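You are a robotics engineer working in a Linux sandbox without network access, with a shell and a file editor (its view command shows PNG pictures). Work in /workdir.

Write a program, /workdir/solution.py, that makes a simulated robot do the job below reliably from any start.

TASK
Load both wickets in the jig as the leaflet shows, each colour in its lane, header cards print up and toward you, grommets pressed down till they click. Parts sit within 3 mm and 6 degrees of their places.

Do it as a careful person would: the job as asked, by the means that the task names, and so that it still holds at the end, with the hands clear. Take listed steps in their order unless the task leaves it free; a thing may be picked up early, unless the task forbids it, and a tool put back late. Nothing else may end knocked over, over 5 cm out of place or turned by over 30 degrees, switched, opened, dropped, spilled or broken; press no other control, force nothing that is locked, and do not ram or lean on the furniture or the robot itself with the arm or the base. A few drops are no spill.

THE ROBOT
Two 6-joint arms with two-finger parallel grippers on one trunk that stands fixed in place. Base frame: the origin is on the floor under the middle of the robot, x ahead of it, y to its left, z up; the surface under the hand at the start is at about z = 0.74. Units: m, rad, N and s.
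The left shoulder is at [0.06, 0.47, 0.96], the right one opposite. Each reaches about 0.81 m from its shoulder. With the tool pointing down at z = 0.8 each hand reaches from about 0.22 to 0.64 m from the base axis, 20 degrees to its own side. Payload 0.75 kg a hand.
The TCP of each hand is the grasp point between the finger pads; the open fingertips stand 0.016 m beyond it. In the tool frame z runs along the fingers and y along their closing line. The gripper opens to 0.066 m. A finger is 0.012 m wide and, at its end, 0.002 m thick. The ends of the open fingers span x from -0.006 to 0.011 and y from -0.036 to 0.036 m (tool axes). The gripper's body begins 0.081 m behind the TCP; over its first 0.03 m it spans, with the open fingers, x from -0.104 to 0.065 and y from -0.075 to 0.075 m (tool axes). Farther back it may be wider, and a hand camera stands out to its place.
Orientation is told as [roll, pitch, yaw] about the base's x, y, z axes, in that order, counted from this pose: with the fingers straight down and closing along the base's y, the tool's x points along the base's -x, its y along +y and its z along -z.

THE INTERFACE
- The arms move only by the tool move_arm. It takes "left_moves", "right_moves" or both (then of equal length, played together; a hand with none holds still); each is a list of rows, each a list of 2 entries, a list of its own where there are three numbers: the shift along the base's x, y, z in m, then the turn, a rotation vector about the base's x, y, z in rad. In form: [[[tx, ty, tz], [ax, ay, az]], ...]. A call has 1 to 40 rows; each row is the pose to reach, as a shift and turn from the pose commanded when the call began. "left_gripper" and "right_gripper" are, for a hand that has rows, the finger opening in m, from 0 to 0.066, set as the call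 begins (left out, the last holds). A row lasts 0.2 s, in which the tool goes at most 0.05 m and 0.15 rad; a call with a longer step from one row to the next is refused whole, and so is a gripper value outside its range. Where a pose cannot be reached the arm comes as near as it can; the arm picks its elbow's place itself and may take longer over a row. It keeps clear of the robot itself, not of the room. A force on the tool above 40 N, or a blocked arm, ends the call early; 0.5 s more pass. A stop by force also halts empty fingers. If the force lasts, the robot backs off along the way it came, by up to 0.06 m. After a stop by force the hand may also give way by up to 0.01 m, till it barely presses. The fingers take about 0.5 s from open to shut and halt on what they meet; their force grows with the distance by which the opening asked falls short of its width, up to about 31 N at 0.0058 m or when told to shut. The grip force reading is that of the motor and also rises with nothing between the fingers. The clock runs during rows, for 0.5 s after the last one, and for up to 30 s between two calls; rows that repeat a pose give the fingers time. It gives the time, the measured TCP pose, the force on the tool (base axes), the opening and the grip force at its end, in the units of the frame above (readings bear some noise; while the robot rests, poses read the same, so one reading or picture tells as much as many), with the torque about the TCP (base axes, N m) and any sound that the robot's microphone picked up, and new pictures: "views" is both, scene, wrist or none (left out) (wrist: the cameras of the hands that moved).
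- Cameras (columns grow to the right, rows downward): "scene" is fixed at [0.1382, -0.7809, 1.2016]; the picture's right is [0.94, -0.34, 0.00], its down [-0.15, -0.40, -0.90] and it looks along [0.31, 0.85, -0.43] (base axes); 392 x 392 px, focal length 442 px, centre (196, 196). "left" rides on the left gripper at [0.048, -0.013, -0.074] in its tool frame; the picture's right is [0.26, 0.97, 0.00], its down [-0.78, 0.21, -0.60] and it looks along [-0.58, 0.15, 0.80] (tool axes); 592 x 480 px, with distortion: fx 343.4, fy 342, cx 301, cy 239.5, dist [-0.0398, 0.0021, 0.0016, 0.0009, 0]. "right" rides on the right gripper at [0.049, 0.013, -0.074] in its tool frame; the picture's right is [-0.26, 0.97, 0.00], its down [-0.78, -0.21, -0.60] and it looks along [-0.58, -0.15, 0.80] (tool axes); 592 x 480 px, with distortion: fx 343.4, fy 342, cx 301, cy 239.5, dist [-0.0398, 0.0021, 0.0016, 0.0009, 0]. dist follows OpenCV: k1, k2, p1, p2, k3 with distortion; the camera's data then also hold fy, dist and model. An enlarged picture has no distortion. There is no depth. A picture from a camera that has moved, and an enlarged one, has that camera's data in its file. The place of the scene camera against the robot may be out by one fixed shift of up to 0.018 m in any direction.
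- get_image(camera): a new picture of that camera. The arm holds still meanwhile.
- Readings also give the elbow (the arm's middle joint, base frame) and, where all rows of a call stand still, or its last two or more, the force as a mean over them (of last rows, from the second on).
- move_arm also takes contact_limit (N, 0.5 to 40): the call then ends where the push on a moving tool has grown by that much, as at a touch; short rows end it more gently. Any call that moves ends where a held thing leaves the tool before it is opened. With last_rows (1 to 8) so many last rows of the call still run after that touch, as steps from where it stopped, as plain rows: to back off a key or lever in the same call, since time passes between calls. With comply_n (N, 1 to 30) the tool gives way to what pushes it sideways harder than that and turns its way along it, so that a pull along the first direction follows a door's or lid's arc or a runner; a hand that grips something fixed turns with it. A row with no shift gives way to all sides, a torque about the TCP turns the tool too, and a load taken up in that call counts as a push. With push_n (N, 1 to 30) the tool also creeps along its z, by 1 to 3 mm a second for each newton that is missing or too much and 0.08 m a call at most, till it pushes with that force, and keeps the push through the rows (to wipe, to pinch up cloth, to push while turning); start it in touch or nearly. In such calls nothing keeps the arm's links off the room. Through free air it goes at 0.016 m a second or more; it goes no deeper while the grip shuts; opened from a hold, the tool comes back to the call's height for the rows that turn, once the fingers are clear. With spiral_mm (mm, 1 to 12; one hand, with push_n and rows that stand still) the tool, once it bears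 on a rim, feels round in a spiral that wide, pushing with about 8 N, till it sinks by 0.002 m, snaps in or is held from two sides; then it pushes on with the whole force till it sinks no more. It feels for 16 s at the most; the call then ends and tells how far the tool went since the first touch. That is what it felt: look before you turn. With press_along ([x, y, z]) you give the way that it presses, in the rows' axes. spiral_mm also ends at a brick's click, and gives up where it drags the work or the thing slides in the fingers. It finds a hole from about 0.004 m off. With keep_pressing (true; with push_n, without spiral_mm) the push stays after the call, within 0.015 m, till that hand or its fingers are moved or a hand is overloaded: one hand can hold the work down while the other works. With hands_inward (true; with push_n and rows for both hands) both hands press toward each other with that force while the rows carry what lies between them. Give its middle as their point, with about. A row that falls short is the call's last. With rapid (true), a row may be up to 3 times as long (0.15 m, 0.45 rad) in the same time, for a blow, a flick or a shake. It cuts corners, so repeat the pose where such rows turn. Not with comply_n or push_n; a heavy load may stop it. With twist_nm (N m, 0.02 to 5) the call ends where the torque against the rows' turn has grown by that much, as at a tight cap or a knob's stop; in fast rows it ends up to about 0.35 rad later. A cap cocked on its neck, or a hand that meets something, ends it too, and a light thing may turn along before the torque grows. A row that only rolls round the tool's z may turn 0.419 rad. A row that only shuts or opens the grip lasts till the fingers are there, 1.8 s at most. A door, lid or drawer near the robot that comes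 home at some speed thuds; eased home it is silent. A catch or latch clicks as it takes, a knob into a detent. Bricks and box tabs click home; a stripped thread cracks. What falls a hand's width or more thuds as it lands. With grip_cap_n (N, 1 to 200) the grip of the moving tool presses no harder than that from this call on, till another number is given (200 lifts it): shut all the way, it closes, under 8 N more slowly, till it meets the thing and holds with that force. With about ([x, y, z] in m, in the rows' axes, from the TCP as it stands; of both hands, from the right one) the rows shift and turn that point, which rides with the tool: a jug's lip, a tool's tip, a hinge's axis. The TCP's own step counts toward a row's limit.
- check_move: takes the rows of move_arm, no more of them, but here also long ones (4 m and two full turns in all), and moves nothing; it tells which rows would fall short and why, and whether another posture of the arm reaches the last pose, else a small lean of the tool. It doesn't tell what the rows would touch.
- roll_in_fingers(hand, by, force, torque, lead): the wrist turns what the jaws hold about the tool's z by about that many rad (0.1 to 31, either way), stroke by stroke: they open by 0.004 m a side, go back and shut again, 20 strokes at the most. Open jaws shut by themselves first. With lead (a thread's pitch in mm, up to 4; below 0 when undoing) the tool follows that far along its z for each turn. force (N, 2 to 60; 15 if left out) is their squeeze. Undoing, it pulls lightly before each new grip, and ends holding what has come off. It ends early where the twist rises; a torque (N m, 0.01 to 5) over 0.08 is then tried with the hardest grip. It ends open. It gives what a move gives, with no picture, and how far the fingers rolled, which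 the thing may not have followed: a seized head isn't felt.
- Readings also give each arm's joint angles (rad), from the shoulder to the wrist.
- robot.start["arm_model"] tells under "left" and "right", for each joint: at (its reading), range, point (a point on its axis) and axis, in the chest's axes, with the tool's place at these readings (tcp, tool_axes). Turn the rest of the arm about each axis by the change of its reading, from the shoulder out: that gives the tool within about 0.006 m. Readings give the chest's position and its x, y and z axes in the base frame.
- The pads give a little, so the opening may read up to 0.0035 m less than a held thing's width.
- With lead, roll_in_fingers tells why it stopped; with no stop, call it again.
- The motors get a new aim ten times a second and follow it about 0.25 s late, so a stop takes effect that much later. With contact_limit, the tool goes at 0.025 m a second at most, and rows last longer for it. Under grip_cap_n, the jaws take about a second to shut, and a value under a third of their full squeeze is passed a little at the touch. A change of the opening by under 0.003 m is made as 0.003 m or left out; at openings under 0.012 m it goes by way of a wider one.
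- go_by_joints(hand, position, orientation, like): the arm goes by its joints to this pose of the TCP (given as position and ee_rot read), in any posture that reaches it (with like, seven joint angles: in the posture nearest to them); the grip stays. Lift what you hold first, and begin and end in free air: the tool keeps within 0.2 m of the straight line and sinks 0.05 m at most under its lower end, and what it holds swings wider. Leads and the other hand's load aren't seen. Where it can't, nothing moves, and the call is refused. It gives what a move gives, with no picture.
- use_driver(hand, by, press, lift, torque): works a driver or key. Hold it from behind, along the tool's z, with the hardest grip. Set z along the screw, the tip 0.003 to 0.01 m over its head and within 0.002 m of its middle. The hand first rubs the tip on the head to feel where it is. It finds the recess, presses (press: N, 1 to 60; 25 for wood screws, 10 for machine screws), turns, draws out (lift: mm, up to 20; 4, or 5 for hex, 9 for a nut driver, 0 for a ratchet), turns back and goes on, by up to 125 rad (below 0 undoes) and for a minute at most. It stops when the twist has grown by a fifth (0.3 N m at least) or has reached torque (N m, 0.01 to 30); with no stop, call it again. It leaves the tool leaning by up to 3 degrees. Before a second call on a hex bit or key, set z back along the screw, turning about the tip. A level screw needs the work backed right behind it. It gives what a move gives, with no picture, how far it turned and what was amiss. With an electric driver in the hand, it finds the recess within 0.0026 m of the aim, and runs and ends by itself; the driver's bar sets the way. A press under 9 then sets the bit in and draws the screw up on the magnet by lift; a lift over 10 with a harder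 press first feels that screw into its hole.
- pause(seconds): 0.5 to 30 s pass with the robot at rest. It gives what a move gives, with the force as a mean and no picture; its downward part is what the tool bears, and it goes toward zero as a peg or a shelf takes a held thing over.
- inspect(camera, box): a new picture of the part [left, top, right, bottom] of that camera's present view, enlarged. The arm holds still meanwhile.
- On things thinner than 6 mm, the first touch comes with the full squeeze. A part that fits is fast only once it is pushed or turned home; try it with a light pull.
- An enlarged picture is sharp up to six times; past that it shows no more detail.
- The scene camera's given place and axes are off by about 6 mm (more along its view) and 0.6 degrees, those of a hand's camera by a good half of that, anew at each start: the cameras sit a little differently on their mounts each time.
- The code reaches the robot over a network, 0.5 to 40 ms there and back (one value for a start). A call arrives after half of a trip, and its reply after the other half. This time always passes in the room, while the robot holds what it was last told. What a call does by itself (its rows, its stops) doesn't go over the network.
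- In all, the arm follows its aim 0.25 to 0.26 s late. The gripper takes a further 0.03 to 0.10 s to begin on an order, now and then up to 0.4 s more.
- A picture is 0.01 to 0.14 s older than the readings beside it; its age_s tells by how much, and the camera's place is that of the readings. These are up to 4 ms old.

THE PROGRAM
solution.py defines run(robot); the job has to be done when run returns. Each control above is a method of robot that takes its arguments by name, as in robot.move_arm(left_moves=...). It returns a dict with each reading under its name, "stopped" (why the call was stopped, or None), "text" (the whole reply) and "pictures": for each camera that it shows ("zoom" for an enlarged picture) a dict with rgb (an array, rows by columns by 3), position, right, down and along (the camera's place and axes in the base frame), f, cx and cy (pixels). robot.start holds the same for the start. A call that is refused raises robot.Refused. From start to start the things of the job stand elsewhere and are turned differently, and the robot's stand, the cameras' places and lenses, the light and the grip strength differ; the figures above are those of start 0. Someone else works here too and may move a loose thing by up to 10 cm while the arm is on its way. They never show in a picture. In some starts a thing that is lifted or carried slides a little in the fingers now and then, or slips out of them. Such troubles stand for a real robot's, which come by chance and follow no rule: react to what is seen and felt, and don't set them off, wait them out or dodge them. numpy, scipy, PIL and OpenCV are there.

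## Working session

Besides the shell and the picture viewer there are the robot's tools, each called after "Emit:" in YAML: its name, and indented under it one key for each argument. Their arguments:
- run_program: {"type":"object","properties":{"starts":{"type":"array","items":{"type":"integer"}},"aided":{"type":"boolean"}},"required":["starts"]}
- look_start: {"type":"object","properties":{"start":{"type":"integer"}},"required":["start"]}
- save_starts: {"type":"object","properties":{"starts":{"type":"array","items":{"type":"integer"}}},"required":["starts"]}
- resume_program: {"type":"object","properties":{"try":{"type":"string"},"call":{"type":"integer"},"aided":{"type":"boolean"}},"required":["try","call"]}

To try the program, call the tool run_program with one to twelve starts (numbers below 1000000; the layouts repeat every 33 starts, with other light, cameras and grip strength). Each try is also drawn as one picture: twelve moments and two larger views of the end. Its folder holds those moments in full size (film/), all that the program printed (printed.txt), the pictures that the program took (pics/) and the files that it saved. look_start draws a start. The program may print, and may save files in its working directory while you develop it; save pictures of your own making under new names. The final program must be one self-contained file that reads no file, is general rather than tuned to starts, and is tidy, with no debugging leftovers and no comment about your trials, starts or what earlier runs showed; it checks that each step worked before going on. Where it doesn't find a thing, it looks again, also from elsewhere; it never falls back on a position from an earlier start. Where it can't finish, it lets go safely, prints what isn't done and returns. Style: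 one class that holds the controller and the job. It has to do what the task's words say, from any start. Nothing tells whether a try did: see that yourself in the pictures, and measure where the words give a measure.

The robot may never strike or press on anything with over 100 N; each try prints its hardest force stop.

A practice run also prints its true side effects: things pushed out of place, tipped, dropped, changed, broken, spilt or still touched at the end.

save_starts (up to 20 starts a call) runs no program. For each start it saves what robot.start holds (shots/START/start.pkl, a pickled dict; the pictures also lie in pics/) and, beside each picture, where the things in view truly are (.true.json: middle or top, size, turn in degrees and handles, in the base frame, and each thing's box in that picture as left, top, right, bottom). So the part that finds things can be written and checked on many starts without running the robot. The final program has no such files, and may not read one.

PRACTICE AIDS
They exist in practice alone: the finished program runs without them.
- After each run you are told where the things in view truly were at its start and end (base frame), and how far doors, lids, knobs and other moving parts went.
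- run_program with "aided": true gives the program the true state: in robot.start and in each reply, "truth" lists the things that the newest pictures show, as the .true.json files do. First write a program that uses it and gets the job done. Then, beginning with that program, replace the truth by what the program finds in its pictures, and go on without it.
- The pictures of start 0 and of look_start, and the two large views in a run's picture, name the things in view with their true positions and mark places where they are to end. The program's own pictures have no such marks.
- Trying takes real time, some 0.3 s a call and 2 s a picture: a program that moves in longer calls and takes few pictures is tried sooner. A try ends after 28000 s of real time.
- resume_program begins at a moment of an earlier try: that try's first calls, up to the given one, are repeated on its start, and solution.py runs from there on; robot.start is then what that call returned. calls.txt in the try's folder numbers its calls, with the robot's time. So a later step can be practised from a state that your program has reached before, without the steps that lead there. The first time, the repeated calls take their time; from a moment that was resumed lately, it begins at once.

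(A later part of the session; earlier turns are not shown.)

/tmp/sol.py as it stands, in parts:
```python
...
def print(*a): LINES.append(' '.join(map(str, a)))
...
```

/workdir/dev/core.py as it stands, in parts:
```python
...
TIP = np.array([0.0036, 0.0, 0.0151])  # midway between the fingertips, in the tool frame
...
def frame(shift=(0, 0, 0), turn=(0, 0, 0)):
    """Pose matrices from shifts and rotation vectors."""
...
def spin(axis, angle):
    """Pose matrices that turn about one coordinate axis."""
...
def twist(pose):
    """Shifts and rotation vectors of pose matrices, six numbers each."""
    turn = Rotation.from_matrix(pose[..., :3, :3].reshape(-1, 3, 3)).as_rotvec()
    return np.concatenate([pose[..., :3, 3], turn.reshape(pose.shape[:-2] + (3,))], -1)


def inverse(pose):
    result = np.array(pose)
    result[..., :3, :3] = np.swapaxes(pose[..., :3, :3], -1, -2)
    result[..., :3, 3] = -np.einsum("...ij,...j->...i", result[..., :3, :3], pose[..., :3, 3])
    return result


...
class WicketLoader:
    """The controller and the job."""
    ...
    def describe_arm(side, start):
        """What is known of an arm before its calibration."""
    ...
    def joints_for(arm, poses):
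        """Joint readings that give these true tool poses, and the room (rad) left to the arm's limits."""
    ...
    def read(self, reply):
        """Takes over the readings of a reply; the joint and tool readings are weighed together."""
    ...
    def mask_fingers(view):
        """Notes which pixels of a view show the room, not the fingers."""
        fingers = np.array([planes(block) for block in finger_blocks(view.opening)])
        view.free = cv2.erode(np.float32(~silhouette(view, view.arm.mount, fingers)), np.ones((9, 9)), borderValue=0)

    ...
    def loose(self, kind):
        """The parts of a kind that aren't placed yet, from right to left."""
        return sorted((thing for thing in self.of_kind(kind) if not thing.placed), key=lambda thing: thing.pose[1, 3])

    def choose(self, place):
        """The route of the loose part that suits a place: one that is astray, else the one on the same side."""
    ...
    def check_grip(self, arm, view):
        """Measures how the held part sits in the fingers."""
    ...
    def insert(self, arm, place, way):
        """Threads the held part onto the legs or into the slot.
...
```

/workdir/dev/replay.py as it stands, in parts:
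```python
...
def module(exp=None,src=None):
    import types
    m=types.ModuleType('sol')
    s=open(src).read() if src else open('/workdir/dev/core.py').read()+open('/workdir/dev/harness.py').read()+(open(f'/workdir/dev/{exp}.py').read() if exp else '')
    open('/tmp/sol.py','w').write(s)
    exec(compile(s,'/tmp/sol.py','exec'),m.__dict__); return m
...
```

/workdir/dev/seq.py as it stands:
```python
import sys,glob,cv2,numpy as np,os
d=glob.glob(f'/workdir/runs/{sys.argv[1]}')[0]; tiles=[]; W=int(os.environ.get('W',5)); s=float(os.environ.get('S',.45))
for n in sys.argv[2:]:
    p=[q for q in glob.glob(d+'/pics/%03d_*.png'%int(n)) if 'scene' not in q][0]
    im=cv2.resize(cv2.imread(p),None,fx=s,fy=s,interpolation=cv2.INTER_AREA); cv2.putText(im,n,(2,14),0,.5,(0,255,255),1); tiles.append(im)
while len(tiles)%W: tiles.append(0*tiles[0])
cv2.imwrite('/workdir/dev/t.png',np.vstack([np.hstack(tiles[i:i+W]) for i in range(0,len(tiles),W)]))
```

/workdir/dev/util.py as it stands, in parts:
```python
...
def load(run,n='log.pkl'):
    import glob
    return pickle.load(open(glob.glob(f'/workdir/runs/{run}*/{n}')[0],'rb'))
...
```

Emit:
run_program:
  starts: [104,105,109]
  aided: true

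```text
start 104: the program ran to its end; ended at 1306 s after 903 calls; force stops 0; side effects: none; picture: runs/045_start104/film.png
truly, at the start (base frame, m): wire wicket middle [0.522, 0.161, 0.786], turned -113.0 degrees; backing card middle [0.35, 0.383, 0.756], turned -107.0 degrees; blue bag wad middle [0.326, 0.154, 0.747], turned -94.0 degrees; blue bag wad middle [0.31, 0.252, 0.747], turned -89.0 degrees; header card middle [0.495, 0.338, 0.756], turned -107.0 degrees; wire wicket middle [0.485, -0.228, 0.786], turned -96.0 degrees; backing card middle [0.407, -0.375, 0.756], turned -106.0 degrees; pink bag wad middle [0.336, -0.175, 0.747], turned -84.0 degrees; pink bag wad middle [0.334, -0.257, 0.747], turned -89.0 degrees; header card middle [0.554, -0.416, 0.756], turned -106.0 degrees; rubber grommet middle [0.564, 0.04, 0.746], turned 28.0 degrees; rubber grommet middle [0.619, 0.231, 0.746], turned 24.0 degrees; rubber grommet middle [0.541, -0.283, 0.746], turned 37.0 degrees; rubber grommet middle [0.542, -0.193, 0.746], turned 146.0 degrees; wire holder middle [0.522, 0.161, 0.753], turned -113.0 degrees; wire holder middle [0.485, -0.228, 0.753], turned -96.0 degrees
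truly, at the end (base frame, m): wire wicket middle [0.48, 0.052, 0.786], turned -90.0 degrees; backing card middle [0.402, 0.052, 0.768], turned -90.0 degrees; blue bag wad middle [0.403, 0.052, 0.777], turned -90.0 degrees; blue bag wad middle [0.402, 0.051, 0.791], turned -89.0 degrees; header card middle [0.474, 0.052, 0.8], turned -89.0 degrees; wire wicket middle [0.48, -0.052, 0.786], turned -90.0 degrees; backing card middle [0.402, -0.052, 0.768], turned -90.0 degrees; pink bag wad middle [0.403, -0.052, 0.777], turned -90.0 degrees; pink bag wad middle [0.403, -0.053, 0.791], turned -89.0 degrees; header card middle [0.475, -0.052, 0.8], turned -89.0 degrees; rubber grommet middle [0.48, 0.068, 0.809], turned -17.0 degrees; rubber grommet middle [0.48, 0.036, 0.809], turned -7.0 degrees; rubber grommet middle [0.48, -0.068, 0.808], turned 79.0 degrees; card rest middle [0.395, 0.369, 0.747], turned -107.0 degrees; card rest middle [0.452, -0.388, 0.747], turned -106.0 degrees; wire holder middle [0.484, -0.228, 0.753], turned -96.0 degrees
real 722 s ['Done: both wickets are loaded.']

start 105: the program ran to its end; ended at 1348 s after 935 calls; force stops 0; side effects: none; picture: runs/045_start105/film.png
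truly, at the start (base frame, m): wire wicket middle [0.497, 0.269, 0.786], turned -93.0 degrees; backing card middle [0.348, 0.445, 0.756], turned -90.0 degrees; blue bag wad middle [0.291, 0.265, 0.747], turned -105.0 degrees; blue bag wad middle [0.309, 0.369, 0.747], turned -91.0 degrees; header card middle [0.5, 0.445, 0.756], turned -90.0 degrees; wire wicket middle [0.589, -0.057, 0.786], turned -72.0 degrees; backing card middle [0.329, -0.29, 0.756], turned -95.0 degrees; pink bag wad middle [0.31, -0.072, 0.747], turned -87.0 degrees; pink bag wad middle [0.362, -0.151, 0.747], turned -89.0 degrees; header card middle [0.48, -0.303, 0.756], turned -95.0 degrees; rubber grommet middle [0.398, 0.561, 0.746], turned 32.0 degrees; rubber grommet middle [0.489, 0.5, 0.746], turned 27.0 degrees; rubber grommet middle [0.574, -0.15, 0.746], turned -122.0 degrees; wire holder middle [0.497, 0.269, 0.753], turned -93.0 degrees; card rest middle [0.395, 0.445, 0.747], turned -90.0 degrees; card rest middle [0.376, -0.294, 0.747], turned -95.0 degrees
truly, at the end (base frame, m): wire wicket middle [0.48, 0.152, 0.786], turned -90.0 degrees; backing card middle [0.403, 0.152, 0.768], turned -90.0 degrees; blue bag wad middle [0.403, 0.152, 0.777], turned -90.0 degrees; blue bag wad middle [0.403, 0.152, 0.791], turned -90.0 degrees; header card middle [0.475, 0.152, 0.8], turned -90.0 degrees; wire wicket middle [0.48, 0.048, 0.786], turned -90.0 degrees; backing card middle [0.403, 0.048, 0.768], turned -90.0 degrees; pink bag wad middle [0.403, 0.048, 0.777], turned -90.0 degrees; pink bag wad middle [0.403, 0.048, 0.791], turned -90.0 degrees; header card middle [0.475, 0.048, 0.8], turned -90.0 degrees; rubber grommet middle [0.48, 0.136, 0.808], turned -10.0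 degrees; rubber grommet middle [0.48, 0.064, 0.808], turned 112.0 degrees; rubber grommet middle [0.48, 0.032, 0.808], turned -101.0 degrees; card rest middle [0.395, 0.445, 0.747], turned -90.0 degrees; card rest middle [0.376, -0.294, 0.747], turned -95.0 degrees; wire holder middle [0.495, 0.268, 0.753], turned -93.0 degrees
real 733 s ['Done: both wickets are loaded.']

start 109: the program ran to its end; ended at 1299 s after 889 calls; force stops 0; side effects: none; picture: runs/045_start109/film.png
truly, at the start (base frame, m): wire wicket middle [0.54, 0.253, 0.786], turned -59.0 degrees; backing card middle [0.406, 0.412, 0.756], turned -89.0 degrees; blue bag wad middle [0.345, 0.206, 0.747], turned -104.0 degrees; blue bag wad middle [0.362, 0.309, 0.747], turned -93.0 degrees; header card middle [0.558, 0.414, 0.756], turned -89.0 degrees; wire wicket middle [0.578, -0.119, 0.786], turned -98.0 degrees; backing card middle [0.388, -0.341, 0.756], turned -86.0 degrees; pink bag wad middle [0.358, -0.131, 0.747], turned -89.0 degrees; pink bag wad middle [0.401, -0.215, 0.747], turned -87.0 degrees; header card middle [0.539, -0.33, 0.756], turned -86.0 degrees; rubber grommet middle [0.506, 0.33, 0.746], turned -46.0 degrees; rubber grommet middle [0.552, 0.47, 0.746], turned -49.0 degrees; rubber grommet middle [0.632, -0.301, 0.746], turned 47.0 degrees; card rest middle [0.435, -0.337, 0.747], turned -86.0 degrees; wire holder middle [0.578, -0.119, 0.753], turned -98.0 degrees; wire holder middle [0.54, 0.253, 0.753], turned -59.0 degrees
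truly, at the end (base frame, m): wire wicket middle [0.53, 0.102, 0.786], turned -89.0 degrees; backing card middle [0.453, 0.103, 0.768], turned -90.0 degrees; blue bag wad middle [0.453, 0.102, 0.777], turned -90.0 degrees; blue bag wad middle [0.453, 0.102, 0.791], turned -90.0 degrees; header card middle [0.524, 0.102, 0.8], turned -90.0 degrees; wire wicket middle [0.53, -0.002, 0.786], turned -90.0 degrees; backing card middle [0.453, -0.002, 0.768], turned -90.0 degrees; pink bag wad middle [0.453, -0.002, 0.777], turned -90.0 degrees; pink bag wad middle [0.452, -0.002, 0.791], turned -90.0 degrees; header card middle [0.524, -0.002, 0.8], turned -90.0 degrees; rubber grommet middle [0.53, 0.086, 0.808], turned -88.0 degrees; rubber grommet middle [0.53, 0.118, 0.808], turned -72.0 degrees; rubber grommet middle [0.53, -0.018, 0.808], turned 79.0 degrees; card rest middle [0.453, 0.413, 0.747], turned -89.0 degrees; card rest middle [0.435, -0.337, 0.747], turned -86.0 degrees
real 721 s ['Done: both wickets are loaded.']
```

```bash
cd /workdir && cat > dev/crop.py <<'EOF'
import sys,glob,cv2,numpy as np,os
d=glob.glob(f'/workdir/runs/{sys.argv[1]}')[0]; tiles=[]; W=int(os.environ.get('W',4)); s=float(os.environ.get('S',1.5)); x0,y0,x1,y1=map(int,sys.argv[2].split(','))
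for n in sys.argv[3:]:
    p=[q for q in glob.glob(d+'/pics/%03d_*.png'%int(n)) if 'scene' not in q][0]
    im=cv2.resize(cv2.imread(p)[y0:y1,x0:x1],None,fx=s,fy=s,interpolation=cv2.INTER_CUBIC); im=(255*(im/255)**.7).astype('u1'); cv2.putText(im,n,(2,14),0,.5,(0,255,255),1); tiles.append(im)
while len(tiles)%W: tiles.append(0*tiles[0])
cv2.imwrite('/workdir/dev/t.png',np.vstack([np.hstack(tiles[i:i+W]) for i in range(0,len(tiles),W)]))
EOF
python dev/crop.py 044_start104 220,20,430,310 191 202 206 232 237 258 263 282; grep -n "wick" runs/045_start104/dev.txt | head -30; sed -n 280,292p runs/044_start104/calls.txt | tr '\n' ';'
```

```text
3:[104] PICK wick l c0.9 y-0 l15 at(1,0,50)
4:  [107] #73 fit_resti wick s0.97 n58 c1.0 (-0.6 -0.2 0.1|-0.1 -0.0 0.1)
5:  [108] #74 fit_resti wick s0.97 n60 c1.0 (0.0 -0.1 -0.1|-0.0 0.1 -0.1)
8:  [118] #75 check_gri wick s0.89 n114 c1.0 (0.2 0.4 0.5|-0.0 -0.9 0.2)
9:  [118] #76 check_gri wick s0.89 n114 c1.0 (0.2 0.4 0.2|-0.1 -0.8 0.8)
10:  [121] #77 check_gri wick s0.85 n115 c1.0 (-0.0 0.0 -0.0|0.0 0.1 0.2)
11:  [121] #78 check_gri wick s0.86 n114 c1.0 (0.1 -0.0 -0.2|0.0 0.1 0.6)
14:  [141] #80 check_gri wick s0.93 n83 c1.0 (-0.4 -0.1 -0.4|-0.1 0.5 0.0)
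15:  [141] #81 check_gri wick s0.99 n80 c1.0 (-0.4 -0.1 -0.6|-0.1 0.7 0.6)
17:  [151] #82 fit_anyho wick s0.96 n130 c1.0 (-0.1 0.4 0.1|0.0 0.1 -0.2)
19:[151] PICK wick r c1.0 y-0 l15 at(1,0,50)
20:  [155] #83 fit_resti wick s0.93 n58 c1.0 (-0.4 0.8 0.9|0.1 0.0 0.4)
21:  [158] #84 fit_resti wick s0.93 n58 c1.0 (-0.1 -0.2 -0.1|0.0 0.1 -0.3)
24:  [175] #85 check_gri wick s0.92 n124 c1.0 (0.7 0.0 0.4|-0.0 -0.4 0.4)
25:  [175] #86 check_gri wick s0.92 n124 c1.0 (0.7 0.0 0.4|-0.0 -0.4 0.6)
26:  [178] #87 check_gri wick s0.90 n124 c1.0 (-0.0 0.0 0.0|0.0 0.0 0.1)
27:  [178] #88 check_gri wick s0.89 n124 c1.0 (-0.0 0.0 -0.0|-0.0 -0.0 0.0)
30:  [196] #90 check_gri wick s0.94 n88 c1.0 (0.3 -0.0 -0.1|-0.0 -0.3 -0.1)
31:  [196] #91 check_gri wick s0.94 n87 c1.0 (0.4 -0.0 -0.1|-0.0 -0.3 -0.2)
33:  [204] #92 fit_anyho wick s0.94 n128 c1.0 (0.2 0.1 -0.3|-0.0 -0.3 0.2)
72:  [648] #182 measure_w wick s0.96 n92 c1.0 (-0.1 -0.1 0.4|1.2 0.1 -0.0)
97:  [714] #192 measure_w wick s0.95 n75 c1.0 (-0.1 0.1 -0.2|-1.1 -0.2 0.3)
123:  [781] #202 measure_w wick s0.92 n92 c1.0 (0.1 -0.1 -0.5|-0.1 -0.1 -0.4)
147:  [846] #212 measure_w wick s0.91 n70 c1.0 (0.1 0.1 -0.1|-0.4 0.5 0.3)
170:Done: both wickets are loaded.
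280 454.2 s move_arm;281 456.0 s move_arm;282 460.7 s move_arm;283 461.6 s move_arm;284 462.5 s move_arm;285 463.4 s move_arm;286 464.1 s go_by_joints;287 465.4 s move_arm;288 466.8 s move_arm;289 469.1 s move_arm;290 470.6 s move_arm;291 471.3 s move_arm;292 474.1 s move_arm;
```

View /workdir/dev/t.png

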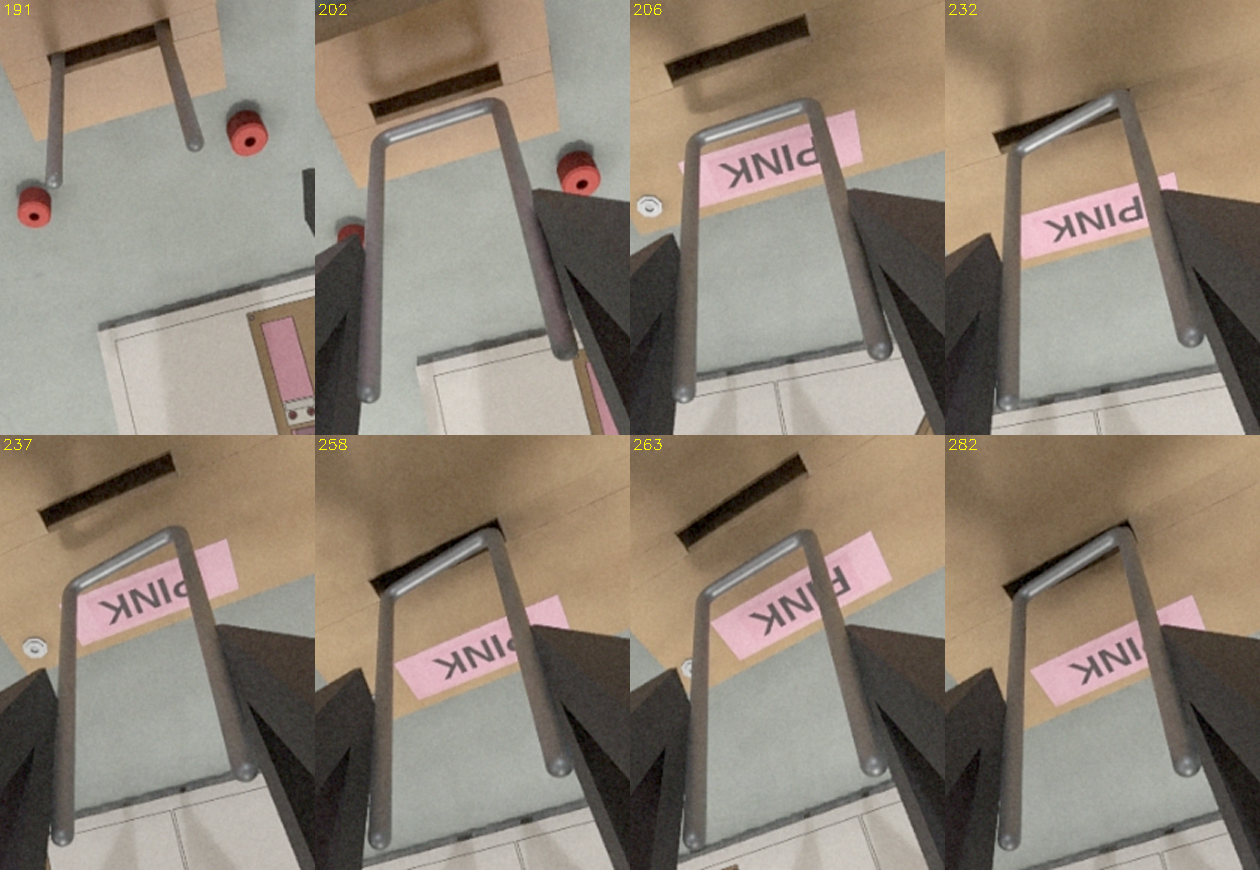

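```bash
cd /workdir && cat dev/ckpt.py; ls dev; cat runs/044_start104/pics/232_right.json
```

```text
import sys,io,contextlib,base64,zlib,copy; sys.path.insert(0,'/workdir/dev')
from replay import *
run,call=sys.argv[1],int(sys.argv[2]); m=module(src=rundir(run)+'/solution.py')
old=m.WicketLoader.recover
def recover(s):
    if s.n()>=call:
        d={k:v for k,v in s.__dict__.items() if k not in ('robot','fits','reply','get_ready','fetch_grommet','fill','recover','follow','extra','failures')}
        if 'start0' not in d:
            st=s.robot.start; d['start0']=dict(st,pictures={k:dict(p,rgb=np.zeros(p['rgb'].shape,'u1')) for k,p in st['pictures'].items()})
        for a in s.arms: a.rectify=None; a.sightings=[]
        for l in s.lanes: l.views=[]
        open(f'/workdir/dev/state_{run}_{s.n()}.txt','w').write(base64.b64encode(zlib.compress(pickle.dumps(d))).decode())
        sys.stderr.write(f'checkpoint {run}_{s.n()}\n'); raise End
    old(s)
m.WicketLoader.recover=recover
with contextlib.redirect_stdout(io.StringIO()):
    try: m.run(Fake(run))
    except End as e: sys.stderr.write(str(e))
a1.py
a10.py
a11.py
a12.py
a13.py
a14.py
a2.py
a3.py
a4.py
a5.py
a6.py
a7.py
a8.py
a9.py
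b1.py
b2.py
b3.py
ba.py
build.py
calls.py
ckpt.py
collect.py
core.py
core_before_tidy.py
core_v1.py
crop.py
dry.py
dry2.py
e1.py
e10.py
e2.py
e3.py
e4.py
e5.py
e6.py
e7.py
e8.py
e9.py
ed.py
ends.py
exp_head.py
final_v1.py
fit005.pkl
fit_007_start14_left.pkl
fit_007_start14_right.pkl
fit_007_start2_left.pkl
fit_007_start2_right.pkl
fit_007_start6_left.pkl
fit_007_start6_right.pkl
fit_007_start9_left.pkl
fit_007_start9_right.pkl
harness.py
jigs.json
judge.py
kin.py
leaf.png
m_left.png
m_right.png
m_scene.png
mont.py
replay.py
seq.py
sf.py
state_026_start0_527.txt
state_031_start1_528.txt
state_034_start2_686.txt
state_036_start23_74.txt
state_036_start25_554.txt
state_036_start32_265.txt
stats.py
t.png
t1.py
t10.py
t11.py
t12.py
t13.py
t14.py
t15.py
t16.py
t17.py
t18.py
t19.py
t2.pkl
t2.png
t2.py
t20.py
t21.py
t22.py
t23.py
t3.py
t4.py
t5.py
t6.py
t7.py
t8.py
t9.py
t_a.png
tidy.py
util.py
w2.py
w3.py
wick.py
wick_033_start2.pkl
wick_033_start3.pkl
wick_033_start4.pkl
wick_033_start5.pkl
wick_033_start6.pkl
wick_033_start7.pkl
wick_033_start8.pkl
wick_033_start9.pkl
{"position": [0.4184, -0.038, 0.8886], "right": [0.23, 0.9731, -0.0139], "down": [0.6138, -0.134, 0.7779], "along": [0.7551, -0.1875, -0.6282], "f": 343.4, "cx": 301.0, "cy": 239.5, "fy": 342.0, "dist": [-0.0398, 0.0021, 0.0016, 0.0009, 0], "model": "radial", "age_s": 0.03}
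```

```bash
cd /workdir && cat dev/replay.py && python dev/ckpt.py 045_start104 150 && cat > dev/w4.py <<'EOF'
import sys,base64,zlib,glob,json; sys.path.insert(0,'/workdir/dev')
from replay import *
m=module()
globals().update({k:getattr(m,k) for k in dir(m) if not k.startswith('__')})
st=pickle.loads(zlib.decompress(base64.b64decode(open(glob.glob('/workdir/dev/state_045_start104_*.txt')[0]).read())))
job=WicketLoader.__new__(WicketLoader); job.__dict__.update(st)
for a in job.arms: a.rectify=WicketLoader.describe_arm(a.side,job.start0).rectify
arm=job.arms[1]
def view(n,opening=0.034):
    d='/workdir/runs/044_start104/pics/%03d_right'%n; J=json.load(open(d+'.json')); rgb=cv2.imread(d+'.png')[...,::-1]
    cam=frame(J['position'],Rotation.from_matrix(np.transpose([J[k] for k in('right','down','along')])).as_rotvec())
    tool=cam@inverse(arm.given_mount)
    a=Record(**vars(arm)); a.base=np.eye(4); a.offsets=np.zeros(6); q=job.joints_for(a,tool)[0]
    im=cv2.remap(np.float32(rgb),*arm.rectify,cv2.INTER_CUBIC,borderMode=cv2.BORDER_REPLICATE)
    v=Record(arm=arm,q=q,opening=opening,image=cv2.GaussianBlur(im,(0,0),.7),focal=arm.focal,centre=arm.centre,camera=job.tool(arm,q)@arm.mount,masked=False)
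    job.mask_fingers(v); return v
def six(T):
    d=twist(T); return '(%.1f %.1f %.1f|%.1f %.1f %.1f)'%(*(d[:3]*1e3),*np.degrees(d[3:]))
if __name__=='__main__':
    thing=job.loose('wicket')[0]; route=job.choose(job.places[1]); arm.held=thing; arm.grip=inverse(route.hold); g0=arm.grip.copy()
    job.reply={'right_grip_force':31}
    old=job.locate
    def loc(*a,**k):
        f=old(*a,**k); print('    s%.2f n%d merit %.0f'%(f.support,f.count,f.merit),six(inverse(g0)@inverse(job.tool(arm))@f.pose)); return f
    for n in (202,206,232,237,258,263,282):
        v=view(n); arm.q=v.q; thing.pose=job.tool(arm)@arm.grip; job.locate=loc
        job.check_grip(arm,v); job.locate=old
        best=max((old('wicket',thing.pose@spin(2,t),[v],(.002,.0007,.002,.015,.04,.1),job.tool(arm)@frame(TIP),[thing]) for t in (-.15,0,.15)),key=lambda f:f.merit)
        print(n,'grip',six(inverse(g0)@arm.grip),'best s%.2f m%.0f'%(best.support,best.merit),six(inverse(g0)@inverse(job.tool(arm))@best.pose),'pose',six(thing.pose))
EOF
python dev/w4.py
```

```text
import pickle, glob, sys, cv2, numpy as np
sys.path.insert(0,'/workdir/dev')
from util import mont
def rundir(run): return glob.glob(f'/workdir/runs/{run}')[0]
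import functools, os
@functools.cache
def loadlog(run): return pickle.load(open(rundir(run)+'/log.pkl','rb'))
@functools.cache
def names(run):
    files=sorted({int(os.path.basename(f).split('_')[0]) for f in glob.glob(rundir(run)+'/pics/*.png')})
    ns=[i for i,l in enumerate(loadlog(run)['log']) if l[2].get('pictures')]
    assert len(ns)==len(files),(len(ns),len(files))
    return dict(zip(ns,files))
def picture(run,n,cam):
    return cv2.imread(f'{rundir(run)}/pics/{names(run)[n]:03d}_{cam}.png')[:,:,::-1].copy()
def reply(run,log,n):
    r=dict(log[n][2]); r['pictures']={k:dict(p,rgb=picture(run,n,k)) for k,p in r.get('pictures',{}).items()}; return r
class End(BaseException): pass
class Fake:
    offline=True
    class Refused(Exception): pass
    def __init__(s,run,stop=None):
        s.run=run; s.log=loadlog(run)['log']; s.i=0; s.start=reply(run,s.log,0); s.stop=stop or len(s.log)-1
    def __getattr__(s,name):
        def g(**k):
            s.i+=1
            if s.i>s.stop or s.log[s.i][0]!=name: raise End(f'end at {s.i} {name}')
            if 'refused' in s.log[s.i][2]: raise s.Refused(s.log[s.i][2]['refused'])
            return reply(s.run,s.log,s.i)
        return g
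def module(exp=None,src=None):
    import types
    m=types.ModuleType('sol')
    s=open(src).read() if src else open('/workdir/dev/core.py').read()+open('/workdir/dev/harness.py').read()+(open(f'/workdir/dev/{exp}.py').read() if exp else '')
    open('/tmp/sol.py','w').write(s)
    exec(compile(s,'/tmp/sol.py','exec'),m.__dict__); return m
def showfits(m,run,idx,cols=3,size=None,crop=None,fn='/workdir/dev/t.png',guess=False):
    D=loadlog(run); st=reply(run,D['log'],0); arms={s:m.WicketLoader.describe_arm(s,st) for s in m.SIDES}; ims=[];lab=[]
    for i in idx:
        f=D['fits'][i]
        for n,side,cam,focal,centre in f['views'][-2:]:
            im=cv2.remap(picture(run,n,side),*arms[side].rectify,cv2.INTER_CUBIC); v=m.Record(camera=cam,focal=focal,centre=centre)
            z=1
            if crop:
                c=m.project(v,m.apply(m.inverse(cam)@f['pose'],crop[1] if len(crop)>1 else m.BOXES[f['kind']].mean(0))); z=400/crop[0]
                M=np.array([[z,0,200-z*c[0]],[0,z,200-z*c[1]]]); im=cv2.warpAffine(im,M,(400,400),flags=cv2.INTER_CUBIC); v.focal=focal*z; v.centre=centre*z+M[:,2]
            if guess: m.draw(v,f['kind'],f['guess'],im=im,col=(255,255,0))
            ims.append(m.draw(v,f['kind'],f['pose'],im=im)); lab.append('#%d [%d] %s %.2f'%(i,n,f['kind'],f['support']))
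    mont(ims,cols,fn=fn,size=size,labels=lab)checkpoint 045_start104_151
```

```bash
cd /workdir && sed -i 's/^st=pickle/print=m._print\nst=pickle/' dev/w4.py && python dev/w4.py
```

```text
    s0.84 n119 merit 81 (2.9 0.1 2.1|0.1 -1.4 0.3)
    s0.87 n118 merit 88 (2.7 -0.0 3.0|0.0 -1.7 2.5)
202 grip (2.7 -0.0 3.0|0.0 -1.7 2.5) best s0.88 m90 (2.6 0.0 3.2|0.0 -1.8 3.1) pose (6.1 -229.4 40.1|-0.2 -1.6 -3.7)
    s0.86 n118 merit 84 (2.7 -0.0 3.1|-0.0 -1.8 2.5)
    s0.86 n117 merit 85 (2.7 -0.0 3.1|-0.0 -1.8 2.6)
206 grip (2.7 -0.0 3.1|-0.0 -1.8 2.5) best s0.86 m86 (2.7 -0.0 3.1|-0.0 -1.8 2.5) pose (14.4 -53.3 34.0|-0.2 0.1 0.2)
    s0.88 n100 merit 76 (6.4 0.2 -2.4|0.2 -1.2 3.7)
    s0.92 n103 merit 87 (3.4 0.1 1.1|0.0 -1.1 11.9)
232 grip (3.4 0.1 1.1|0.0 -1.1 11.9) best s0.86 m91 (2.7 0.0 2.8|-0.2 -1.7 14.4) pose (0.1 -51.3 24.3|0.2 0.7 9.4)
    s0.88 n122 merit 92 (4.2 0.1 1.3|-0.0 -1.9 11.8)
    s0.92 n123 merit 103 (2.9 0.1 2.9|-0.1 -2.0 14.7)
237 grip (2.9 0.1 2.9|-0.1 -2.0 14.7) best s0.91 m102 (2.9 0.1 2.9|-0.1 -2.0 14.7) pose (11.6 -53.5 37.2|0.0 -0.5 7.2)
    s0.83 n126 merit 84 (4.7 -0.2 2.4|-0.6 -3.1 15.8)
    s0.85 n122 merit 86 (4.3 -0.2 3.2|-0.7 -3.4 16.9)
258 grip (4.7 -0.2 2.4|-0.6 -3.1 15.8) best s0.85 m88 (4.3 -0.2 3.3|-0.7 -3.4 17.1) pose (0.7 -52.3 24.8|-0.7 -0.9 4.5)
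    s0.84 n122 merit 84 (5.5 -0.2 3.2|-0.8 -4.1 16.3)
    s0.85 n122 merit 86 (5.4 -0.2 3.5|-0.8 -4.3 16.9)
263 grip (5.5 -0.2 3.2|-0.8 -4.1 16.3) best s0.86 m90 (4.7 -0.2 4.8|-0.8 -3.9 17.3) pose (12.3 -56.5 33.2|-0.4 -0.8 -0.5)
    s0.85 n123 merit 85 (4.8 0.2 2.6|-0.2 -3.4 17.5)
    s0.90 n122 merit 98 (4.3 0.2 3.6|-0.3 -3.7 18.8)
282 grip (4.3 0.2 3.6|-0.3 -3.7 18.8) best s0.89 m97 (4.4 0.2 3.6|-0.3 -3.7 18.6) pose (-0.2 -52.1 25.5|0.5 0.7 5.5)
```

```bash
cd /workdir && W=6 S=.36 python dev/seq.py 044_start104 404 420 426 443 471 487 492 512 539 558 563 580 587 605 608 617 688 712 715 739 744 759 762 777
```

```text
(no output)
```

View /workdir/dev/t.png

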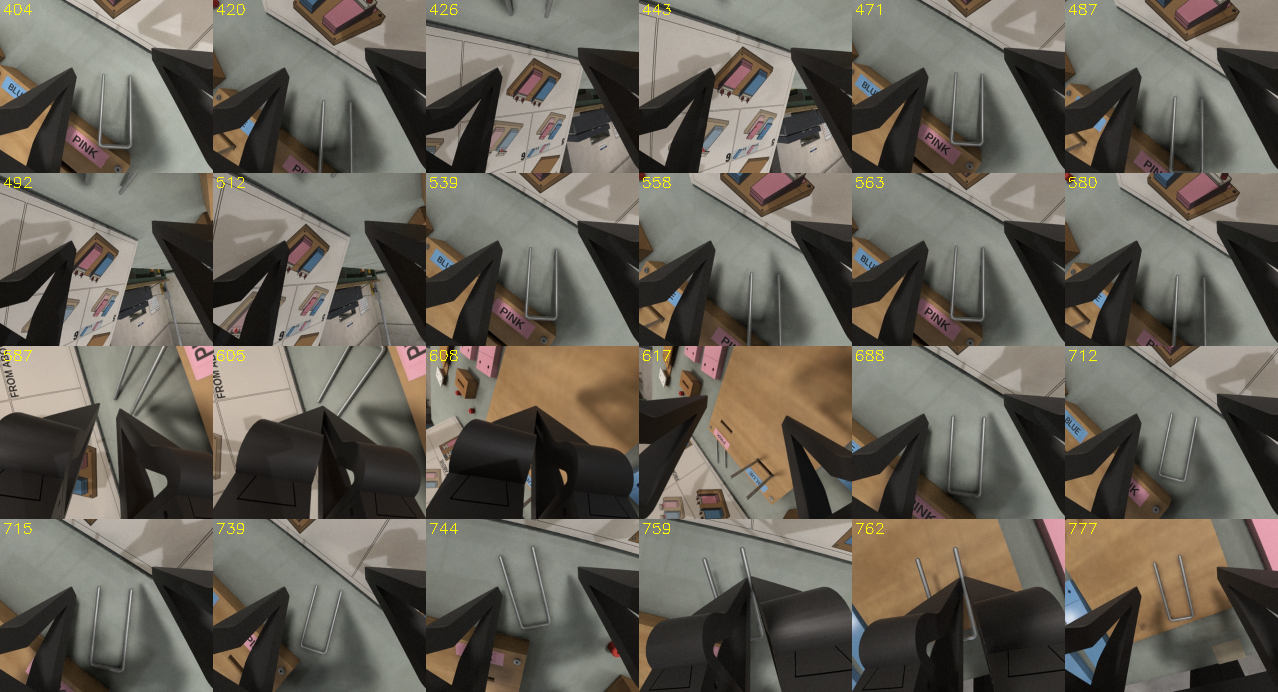

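```bash
cd /workdir && for s in 105 109; do ls runs/044_start$s/pics | grep png | sort -n | awk -F_ '$1>90{printf "%d%s ",$1,substr($2,1,1)}'; echo; grep go_by runs/044_start$s/calls.txt | cut -d' ' -f1 | tr '\n' ' '; echo; done
```

```text
93l 97r 102l 104l 115l 119l 139l 149l 151l 157r 158r 169r 172r 192r 204r 206r 210l 211l 220l 224l 249l 260l 262l 266r 267r 276r 280r 292r 299l 301l 311l 315l 334l 345l 348l 352l 353l 365l 369l 390l 406l 408l 411l 412l 428l 431l 453l 466l 468l 473l 474l 485l 488l 506l 515l 517l 523r 524r 537r 540r 559r 568r 570r 574l 575l 587l 590l 610l 620l 622l 627r 628r 642r 645r 664r 668l 669l 681l 685l 705l 713l 715l 719l 720l 729l 733l 755l 783l 785l 788l 789l 801l 806l 828l 846l 848l 852l 854l 872l 874l 876l 878l 880l 882l 885l 886l 898l 902l 928l 952l 954l 958r 959r 968r 971r 1003r 1027r 1029r 1032l 1034l 1036l 1038l 
1 2 
91l 95r 101l 102l 116l 119l 143l 150l 152l 157r 158r 169r 174r 201r 207r 233r 242r 244r 249l 250l 260l 264l 287l 300l 302l 306r 307r 318r 321r 336r 348r 351r 356l 357l 367l 371l 391l 404l 406l 410r 411r 422r 426r 449r 461r 463r 468l 469l 480l 484l 507l 514l 516l 521r 522r 535r 543r 545r 548r 550r 552r 554r 557r 558r 571r 574r 601r 610r 612r 617l 618l 626l 629l 655l 663l 665l 670r 671r 681r 683r 694r 697r 698r 708r 711r 727r 734r 736r 741l 742l 756l 760l 787l 792l 808l 828l 830l 835l 836l 851l 853l 855l 857l 859l 861l 865l 868l 876l 879l 895l 911l 913l 917l 918l 930l 933l 959l 982l 984l 988r 989r 1000r 1003r 1018r 1041r 1043r 1046l 1048l 1051r 1053r 
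1 2 488 
```

```bash
cd /workdir && W=6 S=.36 python dev/seq.py 044_start105 852 854 872 876 885 898 && cp dev/t.png dev/t_a.png && W=6 S=.36 python dev/seq.py 044_start109 522 535 543 548 557 571 835 836 851 855 868 876 && python -c "
import cv2,numpy as np
cv2.imwrite('dev/t.png',np.vstack([cv2.imread('dev/t_a.png'),cv2.imread('dev/t.png')]))"
```

```text
(no output)
```

View /workdir/dev/t.png

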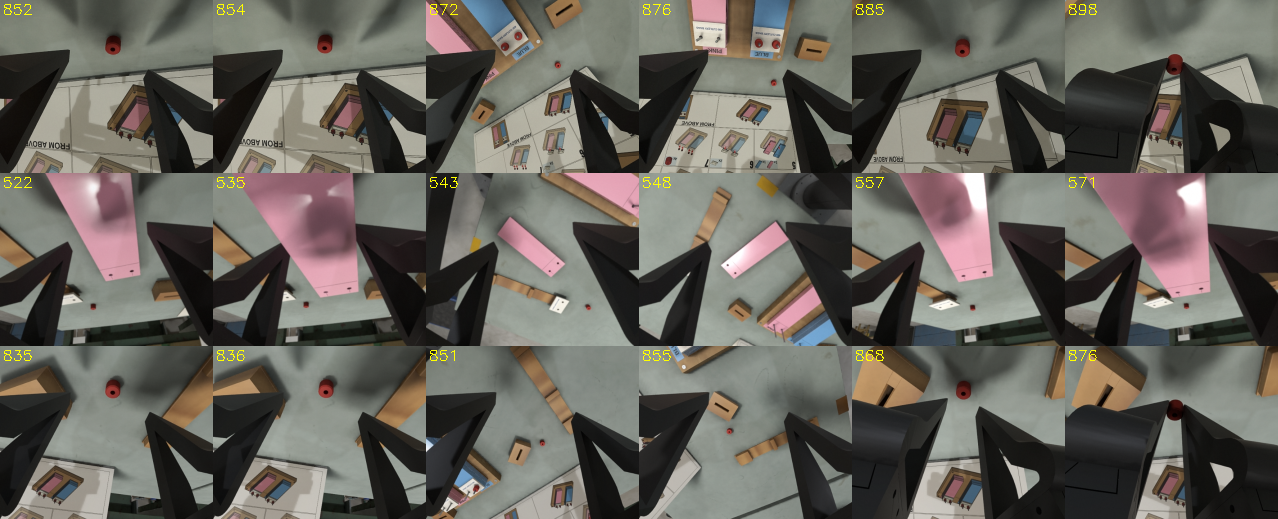

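```bash
cd /workdir && grep -h -A6 "PICK grom" runs/045_*/dev.txt | grep shut | awk '{printf "%s/%s ",$3,$5}'; echo; python - <<'EOF'
import pickle,glob,numpy as np
v=[]
for d in sorted(glob.glob('/workdir/runs/03[56]_*')+glob.glob('/workdir/runs/045_*')):
    L=pickle.load(open(d+'/log.pkl','rb'))['log']
    for i,(n,k,r) in enumerate(L):
        if k.get('grip_cap_n')==9:
            s='left' if 'left_moves' in k else 'right'
            v.append((round(r[s+'_gripper_width']*1e3,1),r[s+'_grip_force'],round(L[i+1][2][s+'_gripper_width']*1e3,1),round(r['time_s']-L[i-1][2]['time_s'],1),d[-11:],i))
v.sort(); print(len(v)); print(v[:8]); print(v[-8:]); print(np.percentile([x[0] for x in v],[10,50,90]))
EOF
sed -n 795,822p runs/044_start105/calls.txt | tr '\n' ';'
```

```text
35.0/10 34.5/32 12.6/8 12.9/7 12.6/6 12.1/10 12.8/8 12.2/8 12.8/8 12.2/8 12.4/9 12.6/7 12.4/8 12.4/8 
121
[(12.1, 8.8, 12.1, 1.9, '45_start104', 92), (12.1, 8.9, 12.1, 2.2, '036_start22', 1120), (12.1, 8.9, 12.2, 2.0, '036_start21', 865), (12.1, 9.1, 12.1, 1.9, '035_start14', 981), (12.1, 9.1, 12.1, 1.9, '036_start21', 769), (12.1, 9.6, 12.1, 2.0, '035_start17', 672), (12.1, 9.6, 12.1, 2.2, '035_start17', 816), (12.1, 9.7, 12.1, 2.2, '036_start29', 793)]
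[(13.0, 5.4, 13.0, 1.9, '/035_start0', 797), (13.0, 5.4, 13.0, 2.1, '035_start18', 919), (13.0, 5.6, 13.0, 2.0, '035_start10', 636), (13.0, 5.8, 13.0, 2.0, '036_start24', 881), (13.0, 5.9, 12.8, 2.0, '035_start14', 775), (13.0, 6.6, 13.0, 2.0, '036_start29', 859), (13.0, 6.6, 13.0, 2.2, '035_start10', 777), (14.2, 6.2, 12.5, 5.9, '035_start19', 846)]
[12.2 12.5 12.9]
795 1155.7 s move_arm;796 1157.1 s move_arm;797 1157.8 s move_arm;798 1159.3 s move_arm;799 1161.0 s move_arm;800 1162.5 s move_arm;801 1164.0 s move_arm;802 1164.9 s move_arm;803 1165.9 s move_arm;804 1166.8 s move_arm;805 1168.3 s move_arm;806 1169.8 s move_arm;807 1171.1 s move_arm;808 1173.8 s move_arm;809 1175.2 s move_arm;810 1176.7 s move_arm;811 1179.0 s move_arm;812 1180.5 s move_arm;813 1182.5 s move_arm;814 1183.2 s move_arm;815 1185.1 s move_arm;816 1185.9 s move_arm;817 1187.0 s move_arm;818 1187.8 s move_arm;819 1193.5 s move_arm;820 1194.2 s move_arm;821 1198.0 s move_arm;822 1198.7 s move_arm;
```

```bash
cd /workdir && python - <<'EOF'
import numpy as np,glob,os
for s,(a,b) in ((105,(846,876)),(109,(828,855))):
    t=np.array([0]+[float(l.split()[1]) for l in open(f'runs/044_start{s}/calls.txt')]); d=np.diff(t)
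    P=sorted({int(os.path.basename(p).split('_')[0]) for p in glob.glob(f'runs/044_start{s}/pics/*.png')})[1:]
    looks=[i+1 for i in range(len(d)) if d[i]<0.85]
    # align from the end
    print(s,len(P),len(looks),P[-3:],looks[-3:])
    k=len(P)-P.index(a); c=looks[-k]
    print([(i,round(d[i-1],1)) for i in range(c-2,c+34)])
EOF
```

```text
105 152 152 [1034, 1036, 1038] [973, 975, 977]
[(787, np.float64(2.3)), (788, np.float64(1.4)), (789, np.float64(0.7)), (790, np.float64(1.4)), (791, np.float64(0.7)), (792, np.float64(3.8)), (793, np.float64(1.5)), (794, np.float64(1.3)), (795, np.float64(0.7)), (796, np.float64(1.4)), (797, np.float64(0.7)), (798, np.float64(1.5)), (799, np.float64(1.7)), (800, np.float64(1.5)), (801, np.float64(1.5)), (802, np.float64(0.9)), (803, np.float64(1.0)), (804, np.float64(0.9)), (805, np.float64(1.5)), (806, np.float64(1.5)), (807, np.float64(1.3)), (808, np.float64(2.7)), (809, np.float64(1.4)), (810, np.float64(1.5)), (811, np.float64(2.3)), (812, np.float64(1.5)), (813, np.float64(2.0)), (814, np.float64(0.7)), (815, np.float64(1.9)), (816, np.float64(0.8)), (817, np.float64(1.1)), (818, np.float64(0.8)), (819, np.float64(5.7)), (820, np.float64(0.7)), (821, np.float64(3.8)), (822, np.float64(0.7))]
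109 160 158 [1048, 1051, 1053] [986, 989, 991]
[(769, np.float64(2.3)), (770, np.float64(1.3)), (771, np.float64(0.7)), (772, np.float64(1.8)), (773, np.float64(0.7)), (774, np.float64(3.8)), (775, np.float64(1.5)), (776, np.float64(1.3)), (777, np.float64(0.8)), (778, np.float64(0.8)), (779, np.float64(1.4)), (780, np.float64(1.5)), (781, np.float64(1.6)), (782, np.float64(1.7)), (783, np.float64(0.9)), (784, np.float64(1.0)), (785, np.float64(1.5)), (786, np.float64(1.4)), (787, np.float64(2.3)), (788, np.float64(1.3)), (789, np.float64(1.3)), (790, np.float64(2.4)), (791, np.float64(1.5)), (792, np.float64(2.5)), (793, np.float64(0.7)), (794, np.float64(2.8)), (795, np.float64(0.7)), (796, np.float64(2.2)), (797, np.float64(0.7)), (798, np.float64(7.2)), (799, np.float64(0.7)), (800, np.float64(2.8)), (801, np.float64(0.7)), (802, np.float64(2.0)), (803, np.float64(0.7)), (804, np.float64(7.2))]
```

```bash
cd /workdir && cat > solution.py <<'EOF'
import numpy as np
def run(robot):
    s=robot.start
    print({k:s[k] for k in s if k.startswith('left') and 'elbow' not in k and 'torque' not in k})
    r=robot.get_image(camera='left')
    print([(t['name'],t['centre'],t['tilt']) for t in r.get('truth',[]) if 'grommet' in t['name']])
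    r=robot.move_arm(left_moves=[[[0,0,0],[0,0,0]]]*3,left_gripper=0,grip_cap_n=9,views='wrist')
    print({k:r[k] for k in r if k.startswith('left') and 'elbow' not in k and 'torque' not in k},r['time_s']-s['time_s'])
    print([(t['name'],t['centre'],t['tilt']) for t in r.get('truth',[]) if 'grommet' in t['name']])
EOF
```

```text
(no output)
```

Emit:
resume_program:
  try: "044_start105"
  call: 807
  aided: true

```text
start 105: the program ran to its end; ended at 1174 s after 2 calls; force stops 0; side effects: none; picture: runs/046_start105/film.png
truly, at the start (base frame, m): wire wicket middle [0.497, 0.269, 0.786], turned -93.0 degrees; backing card middle [0.348, 0.445, 0.756], turned -90.0 degrees; blue bag wad middle [0.291, 0.265, 0.747], turned -105.0 degrees; blue bag wad middle [0.309, 0.369, 0.747], turned -91.0 degrees; header card middle [0.5, 0.445, 0.756], turned -90.0 degrees; wire wicket middle [0.589, -0.057, 0.786], turned -72.0 degrees; backing card middle [0.329, -0.29, 0.756], turned -95.0 degrees; pink bag wad middle [0.31, -0.072, 0.747], turned -87.0 degrees; pink bag wad middle [0.362, -0.151, 0.747], turned -89.0 degrees; header card middle [0.48, -0.303, 0.756], turned -95.0 degrees; rubber grommet middle [0.398, 0.561, 0.746], turned 32.0 degrees; rubber grommet middle [0.489, 0.5, 0.746], turned 27.0 degrees; rubber grommet middle [0.574, -0.15, 0.746], turned -122.0 degrees; wire holder middle [0.497, 0.269, 0.753], turned -93.0 degrees; card rest middle [0.395, 0.445, 0.747], turned -90.0 degrees; card rest middle [0.376, -0.294, 0.747], turned -95.0 degrees
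truly, at the end (base frame, m): blue bag wad middle [0.402, 0.152, 0.777], turned -90.0 degrees; blue bag wad middle [0.403, 0.152, 0.791], turned -90.0 degrees; header card middle [0.475, 0.152, 0.8], turned -90.0 degrees; pink bag wad middle [0.402, 0.047, 0.791], turned -90.0 degrees; header card middle [0.474, 0.047, 0.8], turned -90.0 degrees; rubber grommet middle [0.596, 0.2, 0.746], turned 131.0 degrees; leaflet middle [0.738, 0.05, 0.873], turned -91.0 degrees; wire holder middle [0.495, 0.269, 0.753], turned -93.0 degrees; wire holder middle [0.587, -0.056, 0.753], turned -72.0 degrees; card rest middle [0.395, 0.445, 0.747], turned -90.0 degrees; card rest middle [0.375, -0.294, 0.747], turned -95.0 degrees
{'left_position': [0.5931, 0.1285, 0.7639], 'left_ee_rot': [-0.047, -0.367, -0.461], 'left_wrist_force': [1.2, -0.6, 1.7], 'left_mean force': [1.35, -1.06, 1.8], 'left_gripper_width': 0.0256, 'left_grip_force': 0.0, 'left_joint angles': [0.567, 1.011, 0.0, 0.969, 0.01, 0.794, 0.091], "left joints allow a turn about the tool's z of": [3.142, -2.967]}
[('rubber grommet', [0.596, 0.2, 0.746], 0), ('rubber grommet', [0.574, -0.15, 0.746], 0)]
{'left_position': [0.5921, 0.1288, 0.7608], 'left_ee_rot': [-0.047, -0.36, -0.459], 'left_wrist_force': [-7.2, 4.6, 2.2], 'left_mean force': [-4.63, 3.09, 1.78], 'left_gripper_width': 0.0, 'left_grip_force': 9.5, 'left_joint angles': [0.567, 1.014, 0.0, 0.969, 0.014, 0.798, 0.093], "left joints allow a turn about the tool's z of": [3.142, -2.967]} 2.800000000000182
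[('rubber grommet', [0.596, 0.2, 0.746], 0), ('rubber grommet', [0.574, -0.15, 0.746], 0)]
```

```bash
cd /workdir && ls runs/046_start105/pics | tail; python - <<'EOF'
import cv2,glob,numpy as np,os
P=sorted(glob.glob('runs/046_start105/pics/*left.png'),key=lambda p:int(os.path.basename(p).split('_')[0]))[-2:]
P=['runs/044_start105/pics/854_left.png']+P+['runs/044_start105/pics/898_left.png']
cv2.imwrite('dev/t.png',np.hstack([cv2.resize((255*(cv2.imread(p)[80:260,200:410]/255)**.7).astype('u1'),None,fx=1.5,fy=1.5) for p in P]))
EOF
for n in 852 854 885 886 898; do python -c "
import json;print($n,json.load(open('runs/044_start105/pics/${n}_left.json'))['position'])"; done; grep -n "PICK grom" runs/045_start105/dev.txt
```

```text
867_left.json
867_left.png
868_left.json
868_left.png
852 [0.5248, 0.1501, 0.841]
854 [0.5243, 0.1516, 0.8439]
885 [0.5369, 0.236, 0.8493]
886 [0.5369, 0.236, 0.8492]
898 [0.5368, 0.2363, 0.8563]
64:[665] PICK grom l c0.5 y15 l5 at(0,0,7)
87:[730] PICK grom l c0.4 y-0 l5 at(0,0,7)
111:[799] PICK grom l c1.4 y-30 l20 at(0,0,6)
136:[862] PICK grom r c1.9 y30 l25 at(0,0,6)
```

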